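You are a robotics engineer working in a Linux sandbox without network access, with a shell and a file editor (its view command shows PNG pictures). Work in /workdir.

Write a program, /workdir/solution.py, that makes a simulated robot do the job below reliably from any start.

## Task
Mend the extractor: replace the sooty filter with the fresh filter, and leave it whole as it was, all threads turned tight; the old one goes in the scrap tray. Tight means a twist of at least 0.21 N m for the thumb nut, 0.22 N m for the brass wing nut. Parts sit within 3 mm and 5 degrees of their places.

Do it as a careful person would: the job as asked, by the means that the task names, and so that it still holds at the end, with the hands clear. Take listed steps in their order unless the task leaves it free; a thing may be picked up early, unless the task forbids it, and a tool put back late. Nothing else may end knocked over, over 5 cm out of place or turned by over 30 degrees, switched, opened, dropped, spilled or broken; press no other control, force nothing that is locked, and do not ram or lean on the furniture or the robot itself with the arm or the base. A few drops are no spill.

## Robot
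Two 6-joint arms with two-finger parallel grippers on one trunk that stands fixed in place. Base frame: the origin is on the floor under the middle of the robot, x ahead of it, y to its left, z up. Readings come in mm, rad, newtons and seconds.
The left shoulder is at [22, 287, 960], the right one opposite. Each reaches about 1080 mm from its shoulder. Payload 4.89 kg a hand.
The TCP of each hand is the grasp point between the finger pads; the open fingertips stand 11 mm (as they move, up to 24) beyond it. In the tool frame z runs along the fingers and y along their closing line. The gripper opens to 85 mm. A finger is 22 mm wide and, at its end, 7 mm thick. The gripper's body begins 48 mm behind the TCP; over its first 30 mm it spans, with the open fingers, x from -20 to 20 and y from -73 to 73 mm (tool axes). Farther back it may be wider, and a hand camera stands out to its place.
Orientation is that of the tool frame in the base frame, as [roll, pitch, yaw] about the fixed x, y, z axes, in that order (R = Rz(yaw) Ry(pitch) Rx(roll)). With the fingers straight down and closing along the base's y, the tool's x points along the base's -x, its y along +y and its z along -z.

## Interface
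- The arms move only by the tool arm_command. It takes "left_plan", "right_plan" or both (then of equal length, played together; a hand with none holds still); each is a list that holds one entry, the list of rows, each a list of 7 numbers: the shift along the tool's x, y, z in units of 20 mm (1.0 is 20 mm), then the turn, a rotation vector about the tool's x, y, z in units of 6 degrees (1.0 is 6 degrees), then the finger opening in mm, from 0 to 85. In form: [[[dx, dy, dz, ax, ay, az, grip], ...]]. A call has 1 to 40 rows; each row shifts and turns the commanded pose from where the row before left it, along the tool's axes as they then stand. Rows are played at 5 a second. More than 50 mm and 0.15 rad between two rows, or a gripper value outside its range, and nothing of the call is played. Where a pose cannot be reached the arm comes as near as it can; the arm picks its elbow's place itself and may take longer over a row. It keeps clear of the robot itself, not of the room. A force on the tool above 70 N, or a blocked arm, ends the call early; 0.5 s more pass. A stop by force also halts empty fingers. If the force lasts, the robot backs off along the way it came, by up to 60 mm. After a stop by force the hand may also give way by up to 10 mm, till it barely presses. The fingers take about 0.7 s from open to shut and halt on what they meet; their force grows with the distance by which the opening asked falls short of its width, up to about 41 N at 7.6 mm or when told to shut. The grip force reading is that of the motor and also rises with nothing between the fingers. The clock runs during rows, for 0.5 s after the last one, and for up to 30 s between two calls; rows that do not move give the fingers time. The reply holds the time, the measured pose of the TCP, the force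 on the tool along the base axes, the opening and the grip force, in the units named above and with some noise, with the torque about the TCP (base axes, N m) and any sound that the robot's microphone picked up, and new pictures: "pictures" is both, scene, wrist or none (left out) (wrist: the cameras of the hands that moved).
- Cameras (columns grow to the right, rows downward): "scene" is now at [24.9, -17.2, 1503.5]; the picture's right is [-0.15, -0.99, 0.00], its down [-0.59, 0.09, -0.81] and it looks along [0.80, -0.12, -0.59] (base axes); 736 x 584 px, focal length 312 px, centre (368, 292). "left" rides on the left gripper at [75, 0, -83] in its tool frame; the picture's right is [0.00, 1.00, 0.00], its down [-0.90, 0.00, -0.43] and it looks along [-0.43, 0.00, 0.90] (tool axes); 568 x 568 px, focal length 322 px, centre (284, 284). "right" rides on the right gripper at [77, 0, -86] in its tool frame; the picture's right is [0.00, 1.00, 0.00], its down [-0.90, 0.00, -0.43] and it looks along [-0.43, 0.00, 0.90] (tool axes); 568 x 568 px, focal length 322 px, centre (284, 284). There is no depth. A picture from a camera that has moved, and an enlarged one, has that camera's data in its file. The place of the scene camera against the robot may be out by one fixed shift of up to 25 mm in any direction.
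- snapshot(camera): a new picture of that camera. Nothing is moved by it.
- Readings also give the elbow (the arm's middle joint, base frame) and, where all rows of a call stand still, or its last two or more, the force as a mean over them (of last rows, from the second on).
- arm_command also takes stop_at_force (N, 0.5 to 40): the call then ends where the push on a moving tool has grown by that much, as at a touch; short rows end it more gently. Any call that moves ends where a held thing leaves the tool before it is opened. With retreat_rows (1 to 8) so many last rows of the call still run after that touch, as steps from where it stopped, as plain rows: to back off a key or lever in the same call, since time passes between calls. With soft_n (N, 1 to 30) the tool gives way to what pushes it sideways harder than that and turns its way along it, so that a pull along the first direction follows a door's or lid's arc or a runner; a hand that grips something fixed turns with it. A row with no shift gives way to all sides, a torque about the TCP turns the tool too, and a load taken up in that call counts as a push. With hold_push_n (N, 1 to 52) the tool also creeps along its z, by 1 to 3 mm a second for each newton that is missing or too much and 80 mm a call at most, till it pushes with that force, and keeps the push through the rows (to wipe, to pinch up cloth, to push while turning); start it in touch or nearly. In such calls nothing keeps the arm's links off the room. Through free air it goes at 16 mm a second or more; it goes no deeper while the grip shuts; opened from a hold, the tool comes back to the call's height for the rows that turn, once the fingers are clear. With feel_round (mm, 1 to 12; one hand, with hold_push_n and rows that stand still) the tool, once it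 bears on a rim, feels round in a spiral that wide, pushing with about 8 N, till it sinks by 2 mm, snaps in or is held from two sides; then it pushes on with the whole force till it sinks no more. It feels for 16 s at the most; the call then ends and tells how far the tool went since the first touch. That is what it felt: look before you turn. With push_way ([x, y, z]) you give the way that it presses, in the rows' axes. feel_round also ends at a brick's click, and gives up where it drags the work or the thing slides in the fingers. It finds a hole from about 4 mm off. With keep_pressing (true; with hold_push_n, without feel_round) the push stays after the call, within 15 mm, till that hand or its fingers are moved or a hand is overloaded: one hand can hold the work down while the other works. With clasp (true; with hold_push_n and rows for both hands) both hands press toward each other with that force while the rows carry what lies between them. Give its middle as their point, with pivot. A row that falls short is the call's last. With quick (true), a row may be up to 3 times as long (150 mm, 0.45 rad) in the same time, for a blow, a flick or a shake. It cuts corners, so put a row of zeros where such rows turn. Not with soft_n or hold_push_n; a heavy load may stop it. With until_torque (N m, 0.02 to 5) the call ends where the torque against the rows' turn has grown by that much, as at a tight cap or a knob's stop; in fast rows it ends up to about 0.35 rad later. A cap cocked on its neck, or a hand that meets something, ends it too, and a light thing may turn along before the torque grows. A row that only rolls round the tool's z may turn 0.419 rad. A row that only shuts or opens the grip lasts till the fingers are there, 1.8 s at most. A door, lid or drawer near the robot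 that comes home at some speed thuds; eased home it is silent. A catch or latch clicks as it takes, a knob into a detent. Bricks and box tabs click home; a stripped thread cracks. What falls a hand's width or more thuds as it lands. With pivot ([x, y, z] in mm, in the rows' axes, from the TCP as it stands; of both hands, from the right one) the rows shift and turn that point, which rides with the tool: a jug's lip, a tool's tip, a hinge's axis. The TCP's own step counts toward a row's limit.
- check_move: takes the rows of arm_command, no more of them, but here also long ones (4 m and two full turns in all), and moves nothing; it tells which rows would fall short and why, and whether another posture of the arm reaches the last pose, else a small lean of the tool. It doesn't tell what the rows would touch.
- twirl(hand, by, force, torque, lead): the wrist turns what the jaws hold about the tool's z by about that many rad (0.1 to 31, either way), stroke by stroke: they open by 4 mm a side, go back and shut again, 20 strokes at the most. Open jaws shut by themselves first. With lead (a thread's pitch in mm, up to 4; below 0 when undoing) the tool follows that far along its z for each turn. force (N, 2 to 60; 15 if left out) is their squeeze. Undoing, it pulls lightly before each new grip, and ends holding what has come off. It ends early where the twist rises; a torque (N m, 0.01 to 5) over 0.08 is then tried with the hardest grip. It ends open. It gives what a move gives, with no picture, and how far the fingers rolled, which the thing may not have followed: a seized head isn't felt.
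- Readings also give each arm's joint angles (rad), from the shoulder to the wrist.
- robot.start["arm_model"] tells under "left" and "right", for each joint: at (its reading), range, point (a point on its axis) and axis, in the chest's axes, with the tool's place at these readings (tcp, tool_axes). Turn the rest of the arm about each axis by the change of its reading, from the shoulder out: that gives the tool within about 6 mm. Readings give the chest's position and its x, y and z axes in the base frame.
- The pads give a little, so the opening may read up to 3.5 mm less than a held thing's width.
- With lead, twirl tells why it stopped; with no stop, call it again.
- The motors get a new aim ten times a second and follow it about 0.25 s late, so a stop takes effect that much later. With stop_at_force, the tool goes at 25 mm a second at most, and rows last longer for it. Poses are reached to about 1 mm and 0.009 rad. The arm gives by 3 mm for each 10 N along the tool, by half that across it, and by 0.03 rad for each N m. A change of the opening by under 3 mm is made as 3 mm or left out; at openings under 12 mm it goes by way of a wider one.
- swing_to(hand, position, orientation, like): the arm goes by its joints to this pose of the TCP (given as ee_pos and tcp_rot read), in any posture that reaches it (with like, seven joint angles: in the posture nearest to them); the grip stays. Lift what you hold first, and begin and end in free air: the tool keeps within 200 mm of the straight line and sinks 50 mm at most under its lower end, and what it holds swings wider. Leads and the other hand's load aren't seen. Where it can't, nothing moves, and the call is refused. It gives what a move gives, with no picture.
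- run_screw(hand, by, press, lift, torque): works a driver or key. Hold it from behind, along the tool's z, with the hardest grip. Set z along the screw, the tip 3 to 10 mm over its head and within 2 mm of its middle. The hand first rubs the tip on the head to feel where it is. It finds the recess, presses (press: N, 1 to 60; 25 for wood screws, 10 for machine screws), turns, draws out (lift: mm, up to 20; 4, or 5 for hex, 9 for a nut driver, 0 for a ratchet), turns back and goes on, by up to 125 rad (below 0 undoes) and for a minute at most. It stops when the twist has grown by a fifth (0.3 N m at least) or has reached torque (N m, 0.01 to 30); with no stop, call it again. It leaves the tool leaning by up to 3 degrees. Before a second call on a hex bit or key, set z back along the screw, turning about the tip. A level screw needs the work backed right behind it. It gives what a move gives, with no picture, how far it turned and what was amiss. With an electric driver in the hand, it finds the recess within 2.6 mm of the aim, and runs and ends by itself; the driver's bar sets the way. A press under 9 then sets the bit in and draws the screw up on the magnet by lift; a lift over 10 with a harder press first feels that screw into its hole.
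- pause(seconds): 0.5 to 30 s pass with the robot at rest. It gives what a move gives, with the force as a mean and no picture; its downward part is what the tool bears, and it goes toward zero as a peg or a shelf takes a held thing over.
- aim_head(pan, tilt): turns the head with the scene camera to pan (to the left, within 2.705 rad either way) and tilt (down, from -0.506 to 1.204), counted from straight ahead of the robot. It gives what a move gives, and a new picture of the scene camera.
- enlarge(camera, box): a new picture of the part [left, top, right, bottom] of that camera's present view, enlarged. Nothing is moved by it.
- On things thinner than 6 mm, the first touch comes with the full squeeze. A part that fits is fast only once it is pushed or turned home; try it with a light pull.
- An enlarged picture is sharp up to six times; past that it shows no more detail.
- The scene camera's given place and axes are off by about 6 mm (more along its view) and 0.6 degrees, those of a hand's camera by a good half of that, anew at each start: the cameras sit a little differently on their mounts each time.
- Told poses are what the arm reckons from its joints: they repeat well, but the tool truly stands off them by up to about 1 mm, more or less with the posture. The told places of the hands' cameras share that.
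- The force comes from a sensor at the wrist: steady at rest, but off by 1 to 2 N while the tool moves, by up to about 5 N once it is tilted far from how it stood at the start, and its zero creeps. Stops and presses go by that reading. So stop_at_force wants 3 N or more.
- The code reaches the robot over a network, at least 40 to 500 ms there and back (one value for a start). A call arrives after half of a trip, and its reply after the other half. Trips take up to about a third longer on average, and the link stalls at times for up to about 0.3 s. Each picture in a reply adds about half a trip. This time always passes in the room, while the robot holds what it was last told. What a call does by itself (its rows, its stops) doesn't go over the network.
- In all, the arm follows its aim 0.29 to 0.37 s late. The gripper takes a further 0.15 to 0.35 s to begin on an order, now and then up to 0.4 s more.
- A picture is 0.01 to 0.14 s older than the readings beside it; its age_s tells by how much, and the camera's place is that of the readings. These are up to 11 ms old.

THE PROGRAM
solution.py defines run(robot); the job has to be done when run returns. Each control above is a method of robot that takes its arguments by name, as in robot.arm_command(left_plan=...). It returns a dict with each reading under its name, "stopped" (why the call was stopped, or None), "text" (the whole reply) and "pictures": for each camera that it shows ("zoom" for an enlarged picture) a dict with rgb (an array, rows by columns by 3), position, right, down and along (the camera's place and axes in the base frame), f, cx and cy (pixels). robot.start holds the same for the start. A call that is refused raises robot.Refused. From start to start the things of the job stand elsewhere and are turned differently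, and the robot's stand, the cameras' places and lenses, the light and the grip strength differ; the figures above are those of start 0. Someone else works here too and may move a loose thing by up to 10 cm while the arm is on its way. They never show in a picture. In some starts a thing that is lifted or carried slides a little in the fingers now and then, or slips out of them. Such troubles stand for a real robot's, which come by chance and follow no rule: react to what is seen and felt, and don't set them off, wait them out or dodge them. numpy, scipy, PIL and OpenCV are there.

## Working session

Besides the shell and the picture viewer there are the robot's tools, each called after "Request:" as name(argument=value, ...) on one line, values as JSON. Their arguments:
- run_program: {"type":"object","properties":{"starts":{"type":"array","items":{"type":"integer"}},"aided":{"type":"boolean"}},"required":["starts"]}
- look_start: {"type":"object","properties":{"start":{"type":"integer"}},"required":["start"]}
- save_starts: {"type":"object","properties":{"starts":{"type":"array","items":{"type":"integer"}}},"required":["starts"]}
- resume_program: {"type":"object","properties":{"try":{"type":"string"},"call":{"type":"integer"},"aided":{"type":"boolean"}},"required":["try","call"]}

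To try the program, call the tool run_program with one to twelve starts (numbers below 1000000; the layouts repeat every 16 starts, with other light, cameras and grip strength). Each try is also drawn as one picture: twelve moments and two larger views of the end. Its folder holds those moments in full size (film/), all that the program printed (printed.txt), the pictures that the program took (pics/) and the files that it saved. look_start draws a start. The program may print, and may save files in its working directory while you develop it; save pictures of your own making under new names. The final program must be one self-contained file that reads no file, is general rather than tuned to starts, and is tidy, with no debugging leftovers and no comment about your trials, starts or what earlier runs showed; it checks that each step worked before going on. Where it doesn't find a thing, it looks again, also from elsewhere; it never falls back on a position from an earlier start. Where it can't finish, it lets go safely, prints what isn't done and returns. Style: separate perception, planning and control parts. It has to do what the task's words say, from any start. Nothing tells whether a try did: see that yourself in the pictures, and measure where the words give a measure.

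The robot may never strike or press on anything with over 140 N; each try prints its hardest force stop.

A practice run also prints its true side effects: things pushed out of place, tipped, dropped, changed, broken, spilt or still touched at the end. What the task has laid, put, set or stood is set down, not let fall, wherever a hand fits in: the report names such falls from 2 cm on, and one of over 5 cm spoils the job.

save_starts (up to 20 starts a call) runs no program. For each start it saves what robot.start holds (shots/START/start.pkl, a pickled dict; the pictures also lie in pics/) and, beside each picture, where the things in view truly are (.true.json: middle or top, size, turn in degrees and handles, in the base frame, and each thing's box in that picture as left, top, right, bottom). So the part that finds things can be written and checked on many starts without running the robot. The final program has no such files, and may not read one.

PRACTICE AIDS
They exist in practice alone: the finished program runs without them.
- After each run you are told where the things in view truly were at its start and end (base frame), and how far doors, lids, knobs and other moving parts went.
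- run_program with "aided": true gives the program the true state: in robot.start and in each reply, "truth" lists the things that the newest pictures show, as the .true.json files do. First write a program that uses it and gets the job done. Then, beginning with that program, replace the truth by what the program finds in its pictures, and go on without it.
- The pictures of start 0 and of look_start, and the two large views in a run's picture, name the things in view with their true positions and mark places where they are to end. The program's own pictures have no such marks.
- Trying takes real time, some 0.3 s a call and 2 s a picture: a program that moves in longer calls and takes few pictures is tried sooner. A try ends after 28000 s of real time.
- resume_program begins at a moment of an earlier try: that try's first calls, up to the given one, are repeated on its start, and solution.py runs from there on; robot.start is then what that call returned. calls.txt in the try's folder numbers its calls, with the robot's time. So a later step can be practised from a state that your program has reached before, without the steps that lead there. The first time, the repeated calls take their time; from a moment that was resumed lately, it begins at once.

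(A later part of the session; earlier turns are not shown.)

```bash
cd /workdir; ls; wc -l src/*; cat build.sh; diff -r src src_050 | head -300
```

```text
__pycache__
build.sh
dev
pics
runs
shots
solution.py
src
src_044
src_045b
src_046
src_048
src_050
start0
  457 src/p1_geometry.py
  419 src/p2_perception.py
  439 src/p3_planning.py
  518 src/p4_control.py
  153 src/p5_job.py
 1986 total
#!/bin/bash
cd /workdir
if [ "$1" = final ]; then cat src/p*.py > solution.py; else cat src/p*.py dev/hooks.py $@ > solution.py; fi
python -m py_compile solution.py && wc -l solution.py
diff -r src/p1_geometry.py src_050/p1_geometry.py
325c325
< WING_TUMBLE = Tumble(((90, 72), (90, 90), (90, 108), (123, 90)), 36, 15, (0, 12, 22, 30, 90))
---
> WING_TUMBLE = Tumble(((90, 72), (90, 90), (90, 108), (123, 90), (48, 0)), 36, 15, (0, 12, 22, 30, 90))
diff -r src/p2_perception.py src_050/p2_perception.py
104,107d103
<     if body.is_tipped and seen.any():  # rings that are seen edge-on fall on one line, which must count only once
<         pixels, grain = view.project(apply(body.pose, points[seen]))
<         cells = (pixels * grain.mean() / (0.8 * spacing)).round() @ (1, 1j)
<         seen = np.flatnonzero(seen)[np.unique(cells, return_index=True)[1]]
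189c185
< def colour_spots(body, view, radius, count, bench=None):
---
> def colour_spots(body, view, radius, count):
192d187
<     shifts = shifts[bench.lies_under(body.middle + shifts)] if bench else shifts
337,338c332,333
< def hunt_fallen(camera, part, bench, others, radius):
<     """Where and how a part lies, or leans, that has fallen on the bench, into the tray or on the extractor."""
---
> def hunt_fallen(camera, part, bench_height, others, radius):
>     """Where and how a part lies that has fallen on the bench, into the tray or on the extractor."""
344,345c339,340
<             underneath = apply(T, shape.middle) - (middle[2] + 1.5) * Z + disc(8, 4)
<             if level == bench_height or any(np.mean(other.distance(underneath) < 1) > 0.4 for other in others):
---
>             underneath = apply(T, shape.middle) - (middle[2] + 1.5) * Z + disc(4, 4)
>             if level == bench_height or any(other.distance(underneath).min() < 1 for other in others):
348,352c343
<     def closely(point, candidates, doubt, favour):
<         sightings = [search(shape, lies(point, rest), view, 8, doubt, others) for rest in candidates]
<         return [Sighting(seen.pose, seen.support + favour) for seen in likeliest(sightings, shape, view, others)]
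< 
<     shape, bench_height = part.shape, bench.frame[2, 3]
---
>     shape = part.shape
354,355d344
<     leanings = [shape.resting(tilt * DEG, roll * DEG) for tilt in (22, 45, 67, 90, 112, 135, 157)
<                 for roll in ((0,) if shape.is_round else range(0, 180, 45))]
359c348
<              for T in colour_spots(Body(shape, place), view, radius, 10 if shape.size < 60 else 4, bench)]
---
>              for T in colour_spots(Body(shape, place), view, radius, 10 if shape.size < 60 else 4)]
365,367c354,357
<         found = best_of(closely(point, rests[:1], STANDING, 0.05) + closely(point, rests[1:], LYING, 0))
<         if found.support < SURE + 0.2 and any(other.distance(point) < shape.size + 10 for other in others):
<             found = best_of([found, *closely(point, leanings, LYING, -0.1)])
---
>         close = [search(shape, lies(point, rest), view, 8, LYING if k else STANDING, others)
>                  for k, rest in enumerate(rests)]
>         close[0].support += 0.05  # in doubt, a part is taken to stand upright
>         found = best_of(likeliest(close, shape, view, others))
409,411d398
<     def cells(self, points):
<         return (apply(inverse(self.frame), points)[..., :2] + self.SPAN) / self.CELL
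< 
414,419c401
<         return pick(self.rooms, self.cells(points))
< 
<     def lies_under(self, points):
<         """Whether points are within the outline of the bench top."""
<         rim = cv2.convexHull(cv2.findNonZero(self.rooms))
<         return np.array([cv2.pointPolygonTest(rim, cell, True) * self.CELL > 0 for cell in self.cells(points)])
---
>         return pick(self.rooms, (apply(inverse(self.frame), points)[..., :2] + self.SPAN) / self.CELL)
diff -r src/p4_control.py src_050/p4_control.py
143,144d142
<         if abs(turned) > 45 * DEG:  # whatever twist a nut bore, it was not home if it turned so far
<             self.nut.twist = 0.0
179d176
<             self.stalls += self.nut.twist > 0.2
188,196d184
<     def idle_twist(self, last):
<         """The twist that the sensor reads over a stroke with open fingers, as a function of the angle."""
<         angles, twists = np.linspace(self.angle, last, 10), []
<         for angle in angles:
<             self.swing(angle, 8 * DEG * self.pace, self.nut.kind.opening)
<             twists.append(self.effort()[1])
<         self.open_and_swing(angles[0])
<         return partial(np.polyval, np.polyfit(angles, twists, 2 if last - angles[0] > 40 * DEG else 1))
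< 
199c187
<         nut, twists, idle_twist = self.nut, [], self.idle_twist(last)
---
>         nut, twists = self.nut, []
202c190
<             twists.append(self.effort()[1] - idle_twist(self.angle))
---
>             twists.append(self.effort()[1])
234c222
<         nut = self.nut
---
>         nut, hard_strokes = self.nut, 0
237c225,226
<             if nut.twist >= nut.kind.firm or self.stalls > 3:
---
>             hard_strokes += nut.twist > 0.2
>             if nut.twist >= nut.kind.firm or hard_strokes > 4 or self.stalls > 3:
311c300
<                 seen = hunt_fallen(camera, part, world.bench, others, 200)
---
>                 seen = hunt_fallen(camera, part, world.bench_height, others, 200)
```

```bash
cd /workdir; cat src/p2_perception.py
```

```text
# =============================================================================
# Perception
# =============================================================================

class View:
    """A picture with its camera, and the hand that may hide things in it."""

    def __init__(self, picture, camera=None, hand=None):
        self.rgb = np.asarray(picture['rgb'])
        self.camera = camera_of(picture) if camera is None else camera
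        self.focal, self.centre = picture['f'], np.array([picture['cx'], picture['cy']], float)
        self.extent = np.array(self.rgb.shape[1::-1])
        self.hand = hand

    @property
    def eye(self):
        return self.camera[:3, 3]

    def project(self, points):
        """Pixel coordinates, and the size of a pixel at each point."""
        local = apply(inverse(self.camera), points)
        depth = np.maximum(local[..., 2:], 1.0)
        return self.centre + self.focal * local[..., :2] / depth, depth[..., 0] / self.focal

    def shows(self, pixels, border=3):
        return np.all((pixels > border) & (pixels < self.extent - border), -1)

    def blocks(self, points, others, depth):
        """Which points lie deeper than so much within the hand or other things."""
        found = np.zeros(points.shape[:-1], bool)
        for body in filter(None, (*others, self.hand)):
            found |= body.distance(points) < -depth
        return found

    @cached_property
    def tones(self):
        return cv2.GaussianBlur(np.log(self.rgb.astype(np.float32) + 15), (0, 0), 1.0)

    @cached_property
    def colours(self):
        """For each colour name, how much each pixel is of that colour (0 to 1)."""
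        red, green, blue = cv2.split(np.log(cv2.GaussianBlur(self.rgb.astype(np.float32), (0, 0), 1.2) + 4))
        warmth = red - blue
        woody = (warmth > 0.1) & (warmth < 0.55) & (green > np.log(100)) & (red > green)
        wood_warmth, wood_tone = (np.median(warmth[woody]), np.median(green[woody])) if woody.any() else (0.25, 5.2)

        def above(value, level, width):
            return np.clip((value - level) / width + 0.5, 0, 1)

        found = {'teal': above(green - red, 0.18, 0.12) * above(green - blue, -0.22, 0.1),
                 'red': above(red - green, 0.5, 0.2) * above(blue - green, -0.45, 0.2),
                 'brass': above(green - blue, 0.45, 0.2),
                 'dark': above(wood_tone - green, 0.6, 0.3)}
        plain = (1 - found['teal']) * (1 - found['red']) * (1 - found['brass'])
        found['grey'] = plain * above(wood_warmth - warmth, 0.12, 0.08) * above(green, wood_tone - 1.2, 0.3)
        found['wood'] = plain * (1 - found['dark']) * above(warmth, wood_warmth - 0.12, 0.08)
        found['dark'] = plain * found['dark']
        return found

    def colour_at(self, name, points):
        pixels, _ = self.project(points)
        return pick(self.colours[name], pixels)

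    def edge_maps(self, shrink):
        """Edge strength (0 to 1) for eight directions of the normal, in a shrunk picture."""
        size = np.maximum((self.extent / shrink).astype(int), 8)
        small = cv2.resize(self.tones, tuple(size), interpolation=cv2.INTER_AREA)
        gx, gy = (cv2.Sobel(small, cv2.CV_32F, *order) / 8 for order in ((1, 0), (0, 1)))
        slopes = [np.abs(gx * np.cos(a) + gy * np.sin(a)).max(2) for a in np.arange(8) * np.pi / 8]
        across = [np.maximum(slopes[k] - slopes[(k + 4) % 8], 0) for k in range(8)]
        return np.array([cv2.GaussianBlur(s / (s + 0.04), (0, 0), 0.8) for s in across]), size / self.extent


def camera_of(picture):
    left, _, right = np.linalg.svd(np.column_stack([picture[key] for key in ('right', 'down', 'along')]))
    return pose(picture['position'], left @ right)


def pick(image, pixels, *layer):
    """The image's values at pixels; 0 outside it."""
    columns, rows = np.moveaxis(np.floor(pixels).astype(int), -1, 0)
    height, width = image.shape[-2:]
    inside = (columns >= 0) & (columns < width) & (rows >= 0) & (rows < height)
    return inside * image[(*layer, rows.clip(0, height - 1), columns.clip(0, width - 1))]


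SIGHT_STEPS = 0.6 * 1.2 ** np.arange(34)


def outline(body, view, others=()):
    """The contour points of a body that the view can show, and their tangents, in the body's frame."""
    eye = apply(inverse(body.pose), view.eye)
    spacing = np.clip(body.shape.size / 14, 1.2, 4.0)
    points, tangents = map(np.vstack, zip(*(c for solid in body.shape.solids for c in solid.contours(eye, spacing))))
    rays = (eye - points) / np.linalg.norm(eye - points, axis=1)[:, None]
    keep = view.shows(view.project(apply(body.pose, points))[0]) & (np.abs(np.sum(rays * tangents, 1)) < 0.95)
    points, tangents, rays = points[keep], tangents[keep], rays[keep]
    steps = np.minimum(SIGHT_STEPS, np.linalg.norm(eye - body.shape.middle) - 45)
    sight = points[:, None] + rays[:, None] * steps[:, None]
    seen = body.shape.distance(sight).min(1, initial=1) > -0.1
    seen[seen] = ~view.blocks(apply(body.pose, sight[seen, 4:]), others, 0.1).any(1)
    if body.is_tipped and seen.any():  # rings that are seen edge-on fall on one line, which must count only once
        pixels, grain = view.project(apply(body.pose, points[seen]))
        cells = (pixels * grain.mean() / (0.8 * spacing)).round() @ (1, 1j)
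        seen = np.flatnonzero(seen)[np.unique(cells, return_index=True)[1]]
    return points[seen], tangents[seen]


def picture_normals(view, points, tangents):
    pixels, grain = view.project(points)
    way = view.project(points + 0.1 * tangents)[0] - pixels
    return pixels, np.c_[-way[:, 1], way[:, 0]] / np.hypot(*way.T)[:, None], grain


def nearest_edges(view, pixels, normals, reach):
    """For each contour pixel the offset along its normal of the likeliest edge, and that edge's strength."""
    offsets = np.arange(-int(reach.max()) - 3, int(reach.max()) + 4)
    profile, tangents = 0, normals[:, ::-1] * (-1, 1)
    for aside in (-2, 0, 2):
        spots = pixels[:, None] - 0.5 + offsets[:, None] * normals[:, None] + aside * tangents[:, None]
        profile = profile + cv2.remap(view.tones, spots.astype(np.float32), None, cv2.INTER_LINEAR,
                                      borderMode=cv2.BORDER_REPLICATE) / 3
    slope = np.linalg.norm(profile[:, 2:] - profile[:, :-2], axis=2) / 2
    before, here, after = slope[:, :-2], slope[:, 1:-1], slope[:, 2:]
    spot = offsets[2:-2] + 0.5 * (after - before) / np.maximum(2 * here - before - after, 1e-6)
    strength = np.where((here >= before) & (here > after), here ** 2 / (here ** 2 + 0.025 ** 2), 0)
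    best = np.argmax(strength * np.exp(-2 * np.minimum((spot / reach[:, None]) ** 2, 50)), 1)[:, None]
    return np.take_along_axis(spot, best, 1)[:, 0], np.take_along_axis(strength, best, 1)[:, 0]


@dataclass
class Sighting:
    pose: np.ndarray
    support: float


def best_of(sightings):
    return max(sightings, key=lambda sighting: sighting.support, default=Sighting(np.eye(4), 0.0))


def fit(body, view, doubt, others, reach, start):
    """Move a body from a starting pose until its contours lie on a picture's edges.

    `doubt` is the uncertainty of the body's given pose: three shifts and three
    turns about its middle. `reach` is the first search width.
    """
    doubt, shape, T = np.asarray(doubt, float), body.shape, start
    for round_ in range(9):
        if round_ % 4 == 0:
            points, tangents = outline(Body(shape, T), view, others)
        if len(points) < 8:
            return Sighting(T, 0.0)
        world, middle = apply(T, points), apply(T, shape.middle)
        pixels, normals, grain = picture_normals(view, world, tangents @ T[:3, :3].T)
        noise = np.hypot(max(0.15, shape.size / 250), 0.5 * grain)
        width = np.maximum(reach * 0.65 ** round_, 3 * noise)
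        offset, strength = nearest_edges(view, pixels, normals, width / grain)
        miss = offset * grain
        across = np.column_stack([np.sum((view.project(world + 0.1 * axis)[0] - pixels) * normals, 1)
                                  for axis in (X, Y, Z)]) * grain[:, None] / 0.1
        agreement = strength * np.maximum(1 - (miss / width) ** 2, 0) ** 2
        J = np.c_[across, np.cross(world - middle, across)] * doubt
        weight = agreement / noise ** 2 * min(1, 30 / len(points))
        drift = np.r_[middle - body.middle, Rotation.from_matrix(T[:3, :3] @ body.pose[:3, :3].T).as_rotvec()]
        step = doubt * np.linalg.solve(J.T @ (J * weight[:, None]) + np.eye(6),
                                       J.T @ (weight * miss) - drift / np.where(doubt > 0, doubt, np.inf))
        T = pose(middle + step[:3], turn(step[3:], 1)) @ shifted(T, -middle)
    return Sighting(T, agreement.mean())


def disc(radius, spacing):
    ticks = np.arange(-int(radius / spacing), int(radius / spacing) + 1) * spacing
    xs, ys = np.meshgrid(ticks, ticks)
    inside = np.hypot(xs, ys) <= radius
    return np.c_[xs[inside], ys[inside], 0 * xs[inside]]


def peaks(scores, places, apart, count):
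    """Indices of the best scores whose places lie apart."""
    scores, found = scores.copy(), []
    while len(found) < count and scores.max(initial=-np.inf) > -np.inf:
        found.append(int(np.argmax(scores)))
        scores[np.linalg.norm(places - places[found[-1]], axis=1) < apart] = -np.inf
    return found


def colour_spots(body, view, radius, count, bench=None):
    """Poses within a radius, not behind the hand, at which the view has the body's colour and less of it all round."""
    shifts = disc(radius, max(body.shape.size / 8, radius / 60))
    shifts = shifts[bench.lies_under(body.middle + shifts)] if bench else shifts
    core = apply(body.pose, body.shape.core)
    ring = body.middle + Frustum(0, 1, 1).ring(1.3 * body.shape.size, 0, body.shape.size / 3)[0] @ view.camera[:3, :3].T
    inside, around = (view.colour_at(body.shape.colour, points + shifts[:, None]).mean(1) for points in (core, ring))
    shifts, scores = shifts[inside > 0.4], (inside - 0.6 * around)[inside > 0.4]
    rays = body.middle + shifts - view.eye
    sight = view.eye + np.multiply.outer(np.arange(45, 150, 4), rays / np.linalg.norm(rays, axis=1)[:, None])
    scores[view.blocks(sight, (), 0).any(0)] = -np.inf
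    return [shifted(body.pose, shifts[k]) for k in peaks(scores, shifts, body.shape.size * 0.8, count)]


def search(shape, guesses, view, radius, doubt, others=()):
    """The best sighting of a shape within a radius, sideways, of one of the guessed poses."""
    spacing = max(radius / 10, 0.5)
    shifts = disc(radius, spacing)
    maps, scale = view.edge_maps(max(1.0, spacing / view.project(apply(guesses[0], shape.middle))[1] / 1.5))
    starts = []
    for guess in guesses:
        points, tangents = outline(Body(shape, guess), view, others)
        if len(points) < 8:
            continue
        world = apply(guess, points)
        _, normals, _ = picture_normals(view, world, tangents @ guess[:3, :3].T)
        layer = np.round(np.arctan2(normals[:, 1], normals[:, 0]) / (np.pi / 8)).astype(int) % 8
        score = pick(maps, view.project(world + shifts[:, None])[0] * scale, layer).mean(1)
        starts += [(score[k], guess, shifts[k]) for k in peaks(score, shifts, 3 * spacing, 2)]
    return best_of(fit(Body(shape, guess), view, doubt, others, max(2.0, 2 * spacing), shifted(guess, shift))
                   for _, guess, shift in sorted(starts, key=lambda start: -start[0])[:3])


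SURE = 0.5
STANDING, LYING, ASKEW = (5, 5, 1, 0, 0, 0.1), (5, 5, 1, 0.08, 0.08, 0.1), (5, 5, 5, 0.1, 0.1, 0.1)


class Camera:
    """The scene camera or, with an arm, that hand's camera. `shift` corrects its told place."""

    def __init__(self, robot, arm=None):
        self.robot, self.arm = robot, arm
        self.name = arm.side if arm else 'scene'
        self.lens = robot.start['pictures'][self.name]
        self.mount = inverse(self.carrier) @ camera_of(self.lens)
        self.shift = np.zeros(3)

    @property
    def carrier(self):
        return self.arm.pose if self.arm else np.eye(4)

    def view(self, place=None, radius=None):
        """A new picture; of a place, enlarged as far as the radius around it allows."""
        window = (0, 0, 0, 0)
        if place is not None:
            whole = View(self.lens, self.carrier @ shifted(self.mount, self.shift))
            pixel, grain = whole.project(place)
            half = np.clip(radius / grain, whole.extent.min() / 14, whole.extent.min() / 2)
            pixel = np.clip(pixel, half, whole.extent - half)
            window = [int(edge) for edge in (*(pixel - half), *(pixel + half))]
        if any(window):
            picture = self.robot.enlarge(camera=self.name, box=window)['pictures']['zoom']
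        else:
            picture = self.robot.snapshot(camera=self.name)['pictures'][self.name]
        carrier = camera_of(picture) @ inverse(self.mount)
        hand = Body(hand_shape(round(self.arm.width)), carrier) if self.arm else None
        return View(picture, carrier @ shifted(self.mount, self.shift), hand)

    def aim(self, place):
        """Turn the head towards a place."""
        ray = place - place_of(self.mount)
        reply = self.robot.aim_head(pan=np.arctan2(ray[1], ray[0]), tilt=np.arctan2(-ray[2], np.hypot(*ray[:2])))
        self.mount = camera_of(reply['pictures'][self.name])

    def calibrate(self):
        """Measure a hand camera's place against the open finger pads."""
        self.shift = np.zeros(3)
        view = self.view(apply(self.arm.pose, -8 * Z), 75)
        tool = view.hand.pose
        view.camera, view.hand = inverse(tool) @ view.camera, Body(Shape(view.hand.shape.solids[2:8]), np.eye(4))
        found = search(OPEN_PADS, [pose(z * Z) for z in np.arange(-16.5, 17, 1.5)], view, 10, (3, 3, 3, 0, 0, 0))
        if found.support > 0.65:
            self.shift = -place_of(found.pose)
        return found.support > 0.65


def turnings(shape, T, most=np.pi):
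    """A pose in all the turns about the vertical, up to an angle, that look different."""
    step = 7.5 * DEG if shape.size < 60 else 5 * DEG
    period = 2 * np.pi if abs(T[2, 2]) < 0.9 else step if shape.is_round else np.pi
    angles = wrap(np.arange(round(period / step)) * step, period)
    return [swung(T, apply(T, shape.middle), angle) for angle in angles if abs(angle) <= most]


def look_at(camera, body, others, radius=10):
    """Where a thing is, if it is near its known place."""
    radius = 40 if body.may_roll else radius
    view = camera.view(body.middle, body.shape.size + radius)
    guesses = turnings(body.shape, body.pose, np.pi if body.shape.size < 30 and not body.is_tipped else 11 * DEG)
    found = search(body.shape, guesses, view, radius, STANDING if tilt_of(body.pose) < DEG else LYING, others)
    return found.pose if found.support > SURE else None


def along_sight(view, shape, T, rise):
    """A pose raised along the line of sight."""
    ray = view.eye - apply(T, shape.middle)
    return shifted(T, rise * ray / ray[2])


def likeliest(sightings, shape, view, others):
    """The sightings, best first, at which a shape would neither stand within other things nor be much hidden."""
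    def is_free(T):
        core = apply(T, shape.core) + 2 * Z
        far = np.linalg.norm(view.eye - core.mean(0))
        sight = core + np.multiply.outer(np.arange(0, far - 45, 4) / far, view.eye - core)
        blocked = view.blocks(sight, others, 1.0)
        return not blocked[0].any() and blocked.any(0).mean() < 0.4

    return sorted((found for found in sightings if found.support > SURE / 2 and is_free(found.pose)),
                  key=lambda found: -found.support)


def hunt(camera, body, others, radius, height_doubt=0.0):
    """Where a standing thing is, within a wide radius, and at its known height unless that is in doubt."""
    shape, view = body.shape, camera.view(body.middle, radius + body.shape.size)
    doubt = (15, 15, max(height_doubt / 2, np.linalg.norm(view.eye - body.middle) / 100), 0, 0, 0.1)
    spots = [T for T in colour_spots(body, view, radius, 10)
             if all(other.distance(apply(T, shape.middle)) > 0 for other in others)]
    rises = sorted({0, -height_doubt, height_doubt})
    rough = [search(shape, [T for rise in rises for T in turnings(shape, along_sight(view, shape, spot, rise))], view,
                    max(20, 0.4 * shape.size), doubt, others) for spot in spots[:8 if shape.size < 60 else 3]]
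    for sighting in likeliest(rough, shape, view, others)[:2]:
        view = camera.view(apply(sighting.pose, shape.middle), shape.size + 15)
        found = search(shape, [sighting.pose], view, 8, doubt, others)
        if found.support > SURE:
            return along_sight(view, shape, found.pose, 0 if height_doubt else (body.pose - found.pose)[2, 3])
    return None


def look_at_seat(camera, part, seat, others):
    """How a part sits that has fallen on its pins, be it home or caught on them."""
    heights = np.arange(part.kind.lead, part.kind.rim + 4, 6)
    guesses = [T for height in heights for T in turnings(part.shape, shifted(seat, height * Z))]
    view = camera.view(apply(seat, part.shape.middle), part.shape.size + 30)
    found = search(part.shape, guesses, view, 8, ASKEW, others)
    return found.pose if found.support > SURE + 0.1 else None


def hunt_fallen(camera, part, bench, others, radius):
    """Where and how a part lies, or leans, that has fallen on the bench, into the tray or on the extractor."""
    def lies(point, rest):
        """The poses in one rest, on whatever bears the part along the line of sight to a point."""
        middle = apply(rest, shape.middle)
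        for level in bench_height + np.array([FILTER_HEIGHT, DECK + FLANGE, DECK, TRAY_FLOOR, 0]):
            T = along_sight(view, shape, shifted(rest, point - middle), level + middle[2] - point[2])
            underneath = apply(T, shape.middle) - (middle[2] + 1.5) * Z + disc(8, 4)
            if level == bench_height or any(np.mean(other.distance(underneath) < 1) > 0.4 for other in others):
                return turnings(shape, T)

    def closely(point, candidates, doubt, favour):
        sightings = [search(shape, lies(point, rest), view, 8, doubt, others) for rest in candidates]
        return [Sighting(seen.pose, seen.support + favour) for seen in likeliest(sightings, shape, view, others)]

    shape, bench_height = part.shape, bench.frame[2, 3]
    rests = [shape.resting(tilt * DEG, roll * DEG) for tilt, roll in ((0, 0), *part.kind.tumble.rests)]
    leanings = [shape.resting(tilt * DEG, roll * DEG) for tilt in (22, 45, 67, 90, 112, 135, 157)
                for roll in ((0,) if shape.is_round else range(0, 180, 45))]
    place = pose((*part.middle[:2], bench_height))
    view = camera.view(place_of(place), radius + shape.size)
    spots = [apply(T, shape.middle)
             for T in colour_spots(Body(shape, place), view, radius, 10 if shape.size < 60 else 4, bench)]
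    rough = [search(shape, [T for rest in rests for T in lies(spot, rest)], view, max(12, 0.5 * shape.size),
                    (15, 15, 1, 0, 0, 0.1), others) for spot in spots]
    for sighting in likeliest(rough, shape, view, others)[:2]:
        point = apply(sighting.pose, shape.middle)
        view = camera.view(point, shape.size + 15)
        found = best_of(closely(point, rests[:1], STANDING, 0.05) + closely(point, rests[1:], LYING, 0))
        if found.support < SURE + 0.2 and any(other.distance(point) < shape.size + 10 for other in others):
            found = best_of([found, *closely(point, leanings, LYING, -0.1)])
        if found.support > SURE:
            return found.pose
    return None


def look_at_load(camera, load, most_swing):
    """How a held part sits in the tool frame: as it was taken, or slid, swung and twisted between the pads."""
    def sighting(guesses, drops=(0,)):
        return search(shape, [shifted(T, -drop * Z) for T in guesses for drop in drops], view, 6, doubt)

    shape, view = load.shape, camera.view(apply(camera.arm.pose, load.middle), load.shape.size + 20)
    tool, doubt = view.hand.pose, (3, 3, 3, 0.02, 0.02, 0 if shape.is_round else 0.1)
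    swings = [tool @ pose(12 * Z, turn(Y, swing)) @ pose(-12 * Z) @ load.pose
              for swing in np.arange(-most_swing, most_swing + DEG, 4 * DEG)]
    as_taken = sighting([tool @ load.pose])
    moved = sighting(swings + turnings(shape, tool @ load.pose, 25 * DEG), (-4, 0, 4, 8, 12))
    moved = best_of([moved, sighting(turnings(shape, moved.pose, 25 * DEG))])
    found = moved if moved.support > as_taken.support + 0.05 else as_taken
    return inverse(tool) @ found.pose if found.support > SURE - 0.1 else None


class Bench:
    """A map of the bare bench top around a frame that lies on it."""
    CELL, SPAN = 4.0, 500

    def __init__(self, view, frame):
        self.frame = frame
        xs, ys = np.meshgrid(*[np.arange(-self.SPAN, self.SPAN, self.CELL) + self.CELL / 2] * 2)
        pixels = view.project(apply(frame, np.dstack([xs, ys, 0 * xs])))[0]
        tone = cv2.GaussianBlur(pick(view.tones.mean(2), pixels), (0, 0), 0.9)
        slopes = np.gradient(tone)
        long_edges = np.hypot(median_filter(slopes[0], (1, 41)), median_filter(slopes[1], (41, 1)))
        wood, near = pick(view.colours['wood'], pixels) > 0.5, np.hypot(xs, ys) < 200
        bare = wood & (np.hypot(*slopes) < 0.11) & (tone > np.median(tone[wood & near]) - 0.4)
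        _, marks, stats, _ = cv2.connectedComponentsWithStats((~bare).astype(np.uint8))
        bare = (bare | (stats[marks, cv2.CC_STAT_AREA] < 15)) & (long_edges < 0.042)
        brush = cv2.getStructuringElement(cv2.MORPH_ELLIPSE, (9, 9))
        _, patches = cv2.connectedComponents(cv2.morphologyEx(bare.astype(np.uint8), cv2.MORPH_OPEN, brush))
        top = np.isin(patches, patches[near & (patches > 0)])
        self.rooms = cv2.distanceTransform(top.astype(np.uint8), cv2.DIST_L2, 5) * self.CELL

    def cells(self, points):
        return (apply(inverse(self.frame), points)[..., :2] + self.SPAN) / self.CELL

    def room_at(self, points):
        """The distance from points to the nearest edge or thing."""
        return pick(self.rooms, self.cells(points))

    def lies_under(self, points):
        """Whether points are within the outline of the bench top."""
        rim = cv2.convexHull(cv2.findNonZero(self.rooms))
        return np.array([cv2.pointPolygonTest(rim, cell, True) * self.CELL > 0 for cell in self.cells(points)])
```

```bash
cd /workdir; cat src/p4_control.py
```

```text
# =============================================================================
# Control
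# =============================================================================

class Arm:
    """One arm: its readings, its camera, what it holds, and its motions."""

    def __init__(self, robot, side):
        self.robot, self.side = robot, side
        self.opening = self.last_opening = 85
        self.part = self.load = None
        self.empty_width = 0.0  # below it, the fingers have lost their load
        self.tries = 0  # to bring the load to its place
        self.note(robot.start)
        self.aim = self.pose
        self.camera = Camera(robot, self)

    @property
    def is_home(self):
        return gap_between(self.pose, home(self.side, self.load)) < 20

    def note(self, reply):
        def reading(name):
            return np.array(reply[f'{self.side}_{name}'], float)

        self.pose = pose(reading('ee_pos'), Rotation.from_euler('xyz', reading('tcp_rot')).as_matrix())
        self.force = reading('mean force' if f'{self.side}_mean force' in reply else 'wrist_force')
        self.torque, self.width = reading('torque'), float(reading('grip_width'))

    def play(self, poses, opening=None, **options):
        """Pass through poses, one to a row. Returns why the robot stopped early, or None."""
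        self.opening = self.opening if opening is None else opening
        self.last_opening = self.opening or self.last_opening
        for first in range(0, len(poses), 40):
            rows = []
            for T in poses[first:first + 40]:
                step = inverse(self.aim) @ T
                shift = step[:3, 3].round(1)
                rows.append([*shift / 20, *Rotation.from_matrix(step[:3, :3]).as_rotvec() / (6 * DEG), self.opening])
                self.aim = pose(apply(self.aim, shift), T[:3, :3])
            reply = self.robot.arm_command(**{f'{self.side}_plan': [np.array(rows).tolist()]}, **options)
            self.note(reply)
            if reply['stopped'] or 'short' in reply['text'] or 'hold_push_n' in options:
                self.aim = self.pose
            if self.part and self.width < self.empty_width:
                part = self.let_go_of('lost')
                raise Trouble(f'the {part.name} slipped out of the fingers')
            if reply['stopped']:
                return reply['stopped']
        return None

    def follow(self, poses, opening=None, **options):
        """Play poses from where the unloaded tool truly is, and come to rest."""
        self.aim = self.pose
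        return self.play(poses + poses[-1:], opening, **options)

    def move(self, target, step=30.0, **options):
        return self.follow(line(self.pose, target, step), **options)

    def grip(self, opening):
        self.play([self.aim] * 3, opening)

    def take(self, part, part_pose):
        self.part, self.load = part, Body(part.shape, inverse(self.pose) @ part_pose)
        self.empty_width = min(part.kind.width - 6, 0.8 * self.width - 2)
        part.state, self.tries = 'held', 0

    def let_go_of(self, state):
        part = self.part
        part.pose, part.state = self.pose @ self.load.pose, state
        self.part = self.load = None
        return part

    def lower(self, tool, catch, depth):
        """Go down till a touch, slowly from the height `catch` over a pose to `depth` below it. Returns the height."""
        is_near = self.pose[2, 3] < tool[2, 3] + catch + 8
        if is_near or not self.move(shifted(tool, (catch + 5) * Z), 5, stop_at_force=8):
            if not self.move(shifted(tool, -depth * Z), 2, stop_at_force=4):
                return -np.inf
        return self.pose[2, 3] - tool[2, 3]

    def feel_in(self, width):
        """Press a held part down; unless it then slides over its pins, feel round till it does."""
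        top, down = self.pose[2, 3], (-self.pose[2, :3]).tolist()
        self.play([self.aim] * 12, hold_push_n=9, push_way=down)
        if self.pose[2, 3] > top - 4:
            self.play([self.aim] * 2, hold_push_n=6, push_way=down, feel_round=width)


TWIST_NOISE = 0.15  # the most by which a single reading of the twist is off


class Turner:
    """Turns a nut stroke by stroke, with a hand that stands round it with open fingers."""

    def __init__(self, world, arm, nut, window):
        self.world, self.arm, self.nut, self.window = world, arm, nut, window
        self.pivot, self.angle = place_of(nut.pose)[:2], window.entry
        self.pace = np.interp(abs(window.grip[2, 0]), (0.3, 0.8), (1, 0.35))  # a leaning hand swings wide
        self.idle_readings, self.resists = [], False
        self.expected_yaw, self.stalls = yaw_of(nut.pose), -1

    def tool(self, angle, climb=0.0):
        deeper = min(self.nut.raised, 2)
        return self.window.tool((*self.pivot, self.nut.pose[2, 3] + climb - deeper), angle)

    def swing(self, angle, step, opening, rest=0, **options):
        """Turn the hand to an angle. Returns whether that was cut short."""
        count = int(abs(angle - self.angle) / step) + 1
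        climb = 0 if opening else self.window.way * (angle - self.angle) * PITCH / (2 * np.pi)
        poses = [self.tool(self.angle + share * (angle - self.angle), share * climb)
                 for share in np.arange(1 if opening or self.arm.opening == 0 else 0, count + 1) / count]
        stopped = self.arm.play(poses + poses[-1:] * rest, opening, **options)
        turned = self.window.way * (head_of(self.arm.pose) - self.window.start) - angle
        self.angle = angle + wrap(turned + np.pi / 2) - np.pi / 2 if stopped else angle
        if stopped and not any(word in stopped for word in ('left the tool', 'twist', 'torque')):
            raise Trouble(f'the hand met something beside the {self.nut.name}')
        return bool(stopped)

    def reading(self):
        return np.array([self.arm.force, self.arm.torque]) @ self.arm.pose[:3, :3]

    def effort(self):
        """The force on the hand, and the twist that it puts on the nut."""
        force, torque = (self.reading() - np.mean(self.idle_readings[-6:], 0)) @ self.arm.pose[:3, :3].T
        lever = (place_of(self.arm.pose) - (*self.pivot, 0)) / 1000
        return force, -self.window.way * (torque + np.cross(lever, force))[2]

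    def count(self, angle):
        """Note that the nut has turned by an angle."""
        nut = self.nut
        raised = np.clip(nut.raised + angle * PITCH / (2 * np.pi), 0, nut.kind.lead)
        nut.pose, nut.raised = shifted(swung(nut.pose, place_of(nut.pose), angle), (raised - nut.raised) * Z), raised

    def look_at_wings(self):
        seen = look_at(self.arm.camera, self.nut, self.world.things(but=self.nut), 6)
        yaw = self.expected_yaw + (0 if seen is None else wrap(yaw_of(seen) - self.expected_yaw, np.pi))
        turned = wrap(yaw - yaw_of(self.nut.pose))
        self.count(turned)
        self.stalls = self.stalls + 1 if self.window.way * turned < 5 * DEG else 0
        if abs(turned) > 45 * DEG:  # whatever twist a nut bore, it was not home if it turned so far
            self.nut.twist = 0.0

    def centre_on_thread(self, first):
        """Shift the pivot the way that eases the sideways force after a stroke, but not so far as to drag the work."""
        along, later = (turn(Z, self.window.start + self.window.way * angle)[:2, 0] for angle in (first, self.angle))
        strain = 4.0 * (np.eye(2) - np.outer(later, along))
        step = np.linalg.solve(strain.T @ strain + 16 * np.eye(2), strain.T @ self.effort()[0][:2])
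        offset = self.pivot + np.clip(step, -0.7, 0.7) - self.nut.pose[:2, 3]
        self.pivot = self.nut.pose[:2, 3] + offset / max(np.linalg.norm(offset) / 1.5, 1)

    def open_and_swing(self, angle):
        if self.arm.opening == 0:
            self.arm.play([self.tool(self.angle)] * 3, self.nut.kind.opening)
        self.swing(angle, 22 * DEG * self.pace, self.nut.kind.opening, quick=True)

    def stroke(self, drive):
        """Open, go back, shut, and turn by `drive`, which is given the stroke's last angle."""
        arm, kind = self.arm, self.nut.kind
        arm.play([self.tool(self.angle)] * 3, kind.opening)
        self.idle_readings.append(self.reading())
        if gap_between(arm.aim, arm.pose) > 1.2:
            arm.aim = arm.pose
        first, last = 0, self.window.width
        if kind is WING_KIND:
            self.look_at_wings()
            near_seat = self.nut.raised < (0.6 if self.window.way < 0 else 0.1)
            first, last, self.expected_yaw = self.window.stroke(yaw_of(self.nut.pose), near_seat)
        self.open_and_swing(first)
        drive(last)
        if arm.width < 2:
            raise Trouble(f'the grip on the {self.nut.name} failed')
        if kind is WING_KIND:
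            self.expected_yaw -= self.window.way * (last - self.angle)
        else:
            self.count(self.window.way * (self.angle - first))
            self.stalls += self.nut.twist > 0.2
        if self.angle == last and abs(self.effort()[1]) < TWIST_NOISE:
            self.centre_on_thread(first)

    def spin(self, last):
        """Turn at one go; when doing the nut up, only till it resists."""
        options = {'until_torque': 0.2} if self.window.way < 0 else {}
        self.resists = self.swing(last, 8 * DEG * self.pace, 0, 3, **options) or self.effort()[1] > TWIST_NOISE

    def idle_twist(self, last):
        """The twist that the sensor reads over a stroke with open fingers, as a function of the angle."""
        angles, twists = np.linspace(self.angle, last, 10), []
        for angle in angles:
            self.swing(angle, 8 * DEG * self.pace, self.nut.kind.opening)
            twists.append(self.effort()[1])
        self.open_and_swing(angles[0])
        return partial(np.polyval, np.polyfit(angles, twists, 2 if last - angles[0] > 40 * DEG else 1))

    def nip(self, last):
        """Turn in small steps till the nut bears a firm twist, and note the most that it surely bore."""
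        nut, twists, idle_twist = self.nut, [], self.idle_twist(last)
        self.swing(self.angle, DEG, 0, 3)
        while True:
            twists.append(self.effort()[1] - idle_twist(self.angle))
            nut.twist = max(nut.twist, sum(twists[-3:]) / 3, twists[-1] - TWIST_NOISE)
            if nut.twist >= nut.kind.firm or self.angle >= last:
                return
            self.swing(min(self.angle + 4 * DEG, last), 5 * DEG, 0)

    def comes_off(self):
        """Pull lightly; a nut that is off its thread stays in the hand, and is lifted clear."""
        arm, nut, tool = self.arm, self.nut, self.tool(self.angle)
        if arm.play([shifted(tool, z * Z) for z in (1, 2, 3, 4, 5, 6, 8, 10, 12)], stop_at_force=4.5):
            arm.play(line(arm.aim, tool, 2))
            return False
        arm.take(nut, arm.pose @ inverse(tool) @ upright((*self.pivot, nut.pose[2, 3]), self.expected_yaw))
        arm.play([self.tool(self.angle + share * (self.window.entry - self.angle), 12 + 10 * share)
                  for share in np.linspace(0, 1, 16)])
        return True

    def stroke_limit(self):
        return int(10 * 2 * np.pi / (0.7 * self.window.width))

    def undo(self):
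        nut = self.nut
        for _ in range(self.stroke_limit()):
            self.stroke(self.spin)
            on_hub = abs(self.arm.width - nut.kind.width) < 3
            if on_hub and nut.raised > nut.kind.lead - 0.3 and self.comes_off():
                return
            if self.stalls > 2:
                break
        raise Trouble(f'the {nut.name} does not come off')

    def do_up(self):
        nut = self.nut
        for _ in range(self.stroke_limit()):
            self.stroke(self.nip if nut.raised < (2.5 if self.resists else 0.5) else self.spin)
            if nut.twist >= nut.kind.firm or self.stalls > 3:
                break
        if nut.twist < nut.kind.tight + 0.05:
            raise Trouble(f'the {nut.name} does not come tight')


class Hands:
    """What the two arms can do with the things of the world."""

    def __init__(self, robot):
        self.arms = {side: Arm(robot, side) for side in SIDES}
        self.scene = Camera(robot)
        self.world = None

    def holder_of(self, part):
        return next((arm for arm in self.arms.values() if arm.part is part), None)

    def travel(self, arm, target, opening=None):
        for other in self.arms.values():
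            if other is not arm and gap_between(target, home(arm.side, arm.load)) > 1:
                self.rest(other)
        width = round(max(arm.width, opening or 0))
        route = plan_route(self.world, arm.side, arm.pose, target, min(width, 85), arm.load)
        if arm.follow(route, opening) or gap_between(arm.pose, target) > 12:
            raise Trouble(f'the {arm.side} hand was held up on its way')

    def gets_to(self, arm, target, opening=None):
        """Travel to a pose, unless there is no clear way to it."""
        with suppress(NoWay):
            self.travel(arm, target, opening)
            return True
        return False

    def rest(self, arm):
        if not arm.is_home:
            self.travel(arm, home(arm.side, arm.load))

    def in_sight(self, arm, but):
        """The known things that may hide another from a hand's camera."""
        return self.world.things(but) + ([Body(arm.load.shape, arm.pose @ arm.load.pose)] if arm.load else [])

    def vantages(self, arm, place, radius):
        """Yield one hand's camera after another that shows the surroundings of a place."""
        if not arm.part:
            yield arm.camera
        lookers = sorted((other for other in self.arms.values() if not other.part), key=lambda other: other is not arm)
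        around = [turn(Z, angle)[:, 0] for angle in np.arange(5) * 0.4 * np.pi]
        for count, spot in enumerate([place] + [place + 0.6 * radius * way for way in around]):
            for looker in lookers:
                tools = viewpoints(self.world, looker.side, spot, 340)[:3]
                if tools and self.gets_to(looker, tools[count % len(tools)], 85):
                    yield looker.camera
                    break

    def find(self, body, arm, radius, name):
        """Where a standing thing is, within a radius of its last known place."""
        world, sought, riders = self.world, body, []
        if body is world.housing:
            riders = world.mounted_parts
            sought = Body(CLOSED_EXTRACTOR if world.cowl in riders else HOUSING, body.pose)
        for camera in self.vantages(arm, body.middle, radius):
            found = hunt(camera, sought, [other for other in world.things(but=body) if other not in riders], radius)
            if found is not None:
                return found
        raise Trouble(f'the {name} is nowhere to be seen')

    def locate(self, part, arm):
        """Find a part that has gone astray near where it was last: on its pins, or wherever it has fallen."""
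        world = self.world
        for camera in self.vantages(arm, np.append(part.middle[:2], world.bench_height + DECK / 2), 200):
            others, seen = self.in_sight(arm, but=part), None
            if world.is_over_seat(part, part.pose):
                seen = look_at_seat(camera, part, world.seat_of(part), others)
            if seen is None:
                seen = hunt_fallen(camera, part, world.bench, others, 200)
            if seen is not None:
                part.pose = seen
                stands_on_bench = not part.is_tipped and part.bottom <= world.bench_height + TRAY_FLOOR / 2
                part.state = 'loose' if stands_on_bench else 'fallen'
                return
        raise Trouble(f'the {part.name} is nowhere to be seen')

    def confirm(self, body, arm, name):
        """Look at a thing from where the hand is. False if it is not where it was thought to be."""
        world = self.world
        found = look_at(arm.camera, body, self.in_sight(arm, but=body))
        agrees = found is not None and body.agrees_with(found)
        if body in world.mounted_parts and not agrees:
            self.confirm(world.housing, arm, 'housing')
        elif found is None and body in world.parts:
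            body.state = 'lost'
            self.locate(body, arm)
        elif found is None:
            found = self.find(body, arm, 130, name)
        if body is world.housing:
            world.move_housing(found)
        elif found is not None:
            body.pose = found
        return agrees

    def approach(self, arm, part, grip):
        """Bring open fingers from just behind a part round it. False if it is not where it was thought to be."""
        world = self.world
        if not is_hidden(world, part, arm.pose) and not self.confirm(part, arm, part.name):
            return False
        arm.move(backed(part.pose @ grip, 30), 10)
        if arm.move(part.pose @ grip, 4, stop_at_force=5):
            raise world.lose(part, f'the fingers met something at the {part.name}')
        seen = part.pose if is_hidden(world, part, arm.pose) else look_at(arm.camera, part, world.things(but=part), 6)
        if seen is None or gap_between(seen, part.pose) > (15 if part.may_roll else 4):
            self.draw_back(arm)
            return False
        part.pose = seen
        return True

    def draw_back(self, arm):
        arm.move(backed(arm.pose), 12)

    def pick(self, part, goals, grips=proper_grips):
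        """Take a part in a grip that suits the goals, and lift it free. Returns the arm, or None if no grip suits."""
        world, cut_off = self.world, []
        for _ in range(8):
            plan = plan_grasp(world, part, grips(world, part).without(cut_off), goals())
            if plan is None:
                return None
            arm, grip = self.arms[plan[0]], inverse(part.pose) @ plan[1]
            if self.gets_to(arm, backed(plan[1]), part.opening) and self.approach(arm, part, grip):
                break
            if part.agrees_with(plan[1] @ inverse(grip)):
                cut_off.append(plan[1])
        else:
            raise Trouble(f'the {part.name} is not found again where it was seen')
        arm.move(part.pose @ grip, 4)
        arm.grip(0)
        least, most = (part.kind.width - 4, part.kind.tumble.width + 4) if grips is proper_grips else (6, part.opening)
        if not least < arm.width < most:
            raise world.lose(part, f'the grip on the {part.name} failed')
        state, tool = part.state, arm.aim
        arm.take(part, arm.pose @ inverse(grip))
        if arm.play(line(tool, shifted(tool, lift_of(world, part, part.pose) * Z), 5), stop_at_force=14):
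            arm.move(tool, 4, stop_at_force=8)
            arm.let_go_of('screwed' if part.kind.tight and world.is_over_seat(part, part.pose) else state)
            raise Trouble(f'the {part.name} sticks')
        if part.is_tipped:
            self.check_load(arm)
        return arm

    def check_load(self, arm):
        """See how the held part sits now. False if it has slid; a small change may as well be an error of sight."""
        is_unwieldy = arm.part.is_tipped and arm.part.kind is COWL_KIND
        seen = look_at_load(arm.camera, arm.load, (100 if is_unwieldy else 20) * DEG)
        if seen is None:
            return True
        change = place_of(seen) - place_of(arm.load.pose)
        is_small = np.linalg.norm(change) < 3 and tilt_of(inverse(arm.load.pose) @ seen) < 3 * DEG
        arm.load = Body(arm.load.shape, shifted(seen, -change / 2) if is_small else seen)
        return is_small

    def hover(self, arm, goals, target=None):
        """Carry the held part over a goal, which lies in or on the target if one is given. Returns the goal."""
        cut_off = []
        arm.tries += 1
        for _ in range(8):
            _, goal = plan_placing(self.world, arm.side, arm.part, arm.load.pose, goals().without(cut_off))
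            if goal is None:
                raise Trouble(f'the {arm.side} hand cannot bring the {arm.part.name} to its place')
            above = pose(lift_of(self.world, arm.part, goal) * Z)
            if not self.gets_to(arm, above @ goal @ inverse(arm.load.pose)):
                cut_off.append(goal)
                continue
            if not self.check_load(arm):
                continue
            if target:
                on_target = inverse(target.pose) @ goal
                if not self.confirm(target, arm, f'place for the {arm.part.name}'):
                    continue
                goal = target.pose @ on_target
            arm.move(above @ goal @ inverse(arm.load.pose), 10)
            return goal
        raise Trouble(f'the place for the {arm.part.name} is not found again where it was seen')

    def release(self, arm, state, part_pose):
        opening, part = arm.part.opening, arm.let_go_of(state)
        part.pose = part_pose
        arm.grip(opening)
        self.draw_back(arm)
        if tilt_of(part_pose) > DEG:
            part.state = 'lost'
            return self.locate(part, arm)
        seen = look_at(arm.camera, part, self.world.things(but=part))
        if seen is None or gap_between(seen, part_pose) > 4:
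            part.state = 'lost'
            raise Trouble(f'the {part.name} did not stay where it was put')
        part.pose = seen

    def set_down(self, arm, goals, target=None):
        goal, above = self.hover(arm, goals, target), arm.pose
        if not -7 < arm.lower(goal @ inverse(arm.load.pose), 4, 7) < 5 + 2 * arm.tries:
            arm.move(above, 8)
            self.world.poor_places.append(Body(arm.part.shape, goal))
            raise Trouble(f'the {arm.part.name} found no footing')
        self.release(arm, 'loose', goal)

    def put_aside(self, arm, reserved=()):
        """Set the held part on the bench: squarely or, if the grip does not allow that, askew."""
        def goals():
            square = parking_goals(world, part, reserved)
            if plan_placing(world, arm.side, part, arm.load.pose, square)[1] is not None:
                return square
            return parking_goals(world, part, reserved, askew_attitudes(arm.load))

        world, part = self.world, arm.part
        self.set_down(arm, goals)

    def put_on(self, arm):
        """Lower the held part over its pin or pins on the extractor, after a last look from just above them."""
        def tool(height=0.0):
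            return shifted(world.housing.pose @ on_housing @ inverse(arm.load.pose), height * Z)

        world, part, kind = self.world, arm.part, arm.part.kind
        on_housing = inverse(world.housing.pose) @ self.hover(arm, partial(seat_goals, world, part))
        top, height, caught = arm.pose[2, 3], np.inf, kind.lead + min((kind.rim - kind.lead) / 2 + 1, 7)
        if top > tool(kind.rim + 20)[2, 3] and not arm.move(tool(kind.rim + 12), 5, stop_at_force=8):
            self.check_load(arm)
        seen = look_at(arm.camera, world.housing, self.in_sight(arm, but=world.housing))
        if seen is not None and arm.pose[2, 3] < tool(kind.rim + 20)[2, 3]:
            world.move_housing(seen)
            arm.move(tool(arm.pose[2, 3] - tool()[2, 3]), 10, stop_at_force=8)
            height = arm.lower(tool(), kind.rim, 5 - kind.lead)
        if min(caught, 8) < height < kind.rim + 6:
            arm.feel_in(6 if kind is COWL_KIND else 4)
            height = arm.pose[2, 3] - tool()[2, 3]
        if not kind.lead - 5 < height < caught:
            arm.move(shifted(arm.pose, (top - arm.pose[2, 3]) * Z), 5)
            if height == np.inf:
                world.move_housing(self.find(world.housing, arm, 130, 'housing'))
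            raise Trouble(f'the {part.name} did not go on')
        part.raised, felt = kind.lead, (arm.pose - tool())[:2, 3]
        self.release(arm, 'seated', shifted(world.housing.pose @ on_housing, (*felt, kind.lead)))

    def turner(self, nut, way):
        """Bring a hand round a nut that sits on its thread."""
        for _ in range(4):
            yaw, firm_yaws = yaw_of(nut.pose), []
            if nut.kind is WING_KIND and nut.raised < 0.5:
                firm_yaws = [yaw, yaw + way * 10 * DEG]
            elif nut.kind is WING_KIND and way < 0:
                firm_yaws = yaw - 2 * np.pi * nut.raised / PITCH - SEATING
            window = plan_window(self.world, nut, way, firm_yaws)
            arm, tool = self.arms[window.side], window.tool(place_of(nut.pose), window.entry)
            self.travel(arm, backed(tool), nut.opening)
            if self.approach(arm, nut, inverse(nut.pose) @ tool):
                arm.move(window.tool(place_of(nut.pose), window.entry), 4)
                nut.state = 'screwed'
                return Turner(self.world, arm, nut, window)
        nut.state = 'lost'
        raise Trouble(f'the {nut.name} is not found on its thread')

    def turn_nut(self, nut, way):
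        """Undo a nut and keep it in the hand (way 1), or do it up tight (way -1). Returns the arm."""
        turner = self.turner(nut, way)
        try:
            turner.undo() if way > 0 else turner.do_up()
        finally:
            if nut.state == 'screwed':
                turner.open_and_swing(turner.window.entry)
                self.draw_back(turner.arm)
        return turner.arm

    def open_and_leave(self, arm):
        arm.grip(arm.last_opening)
        if may_draw_back(self.world, arm.side, arm.pose, arm.opening):
            self.draw_back(arm)

    def recover(self):
        """After a failed step: get the empty hands clear, and find what has gone astray."""
        for arm in self.arms.values():
            if not arm.part and not arm.is_home:
                self.open_and_leave(arm)
        for part in self.world.parts:
            if part.state == 'lost':
                self.locate(part, min(self.arms.values(), key=lambda arm: gap_between(arm.pose, part.pose)))
```

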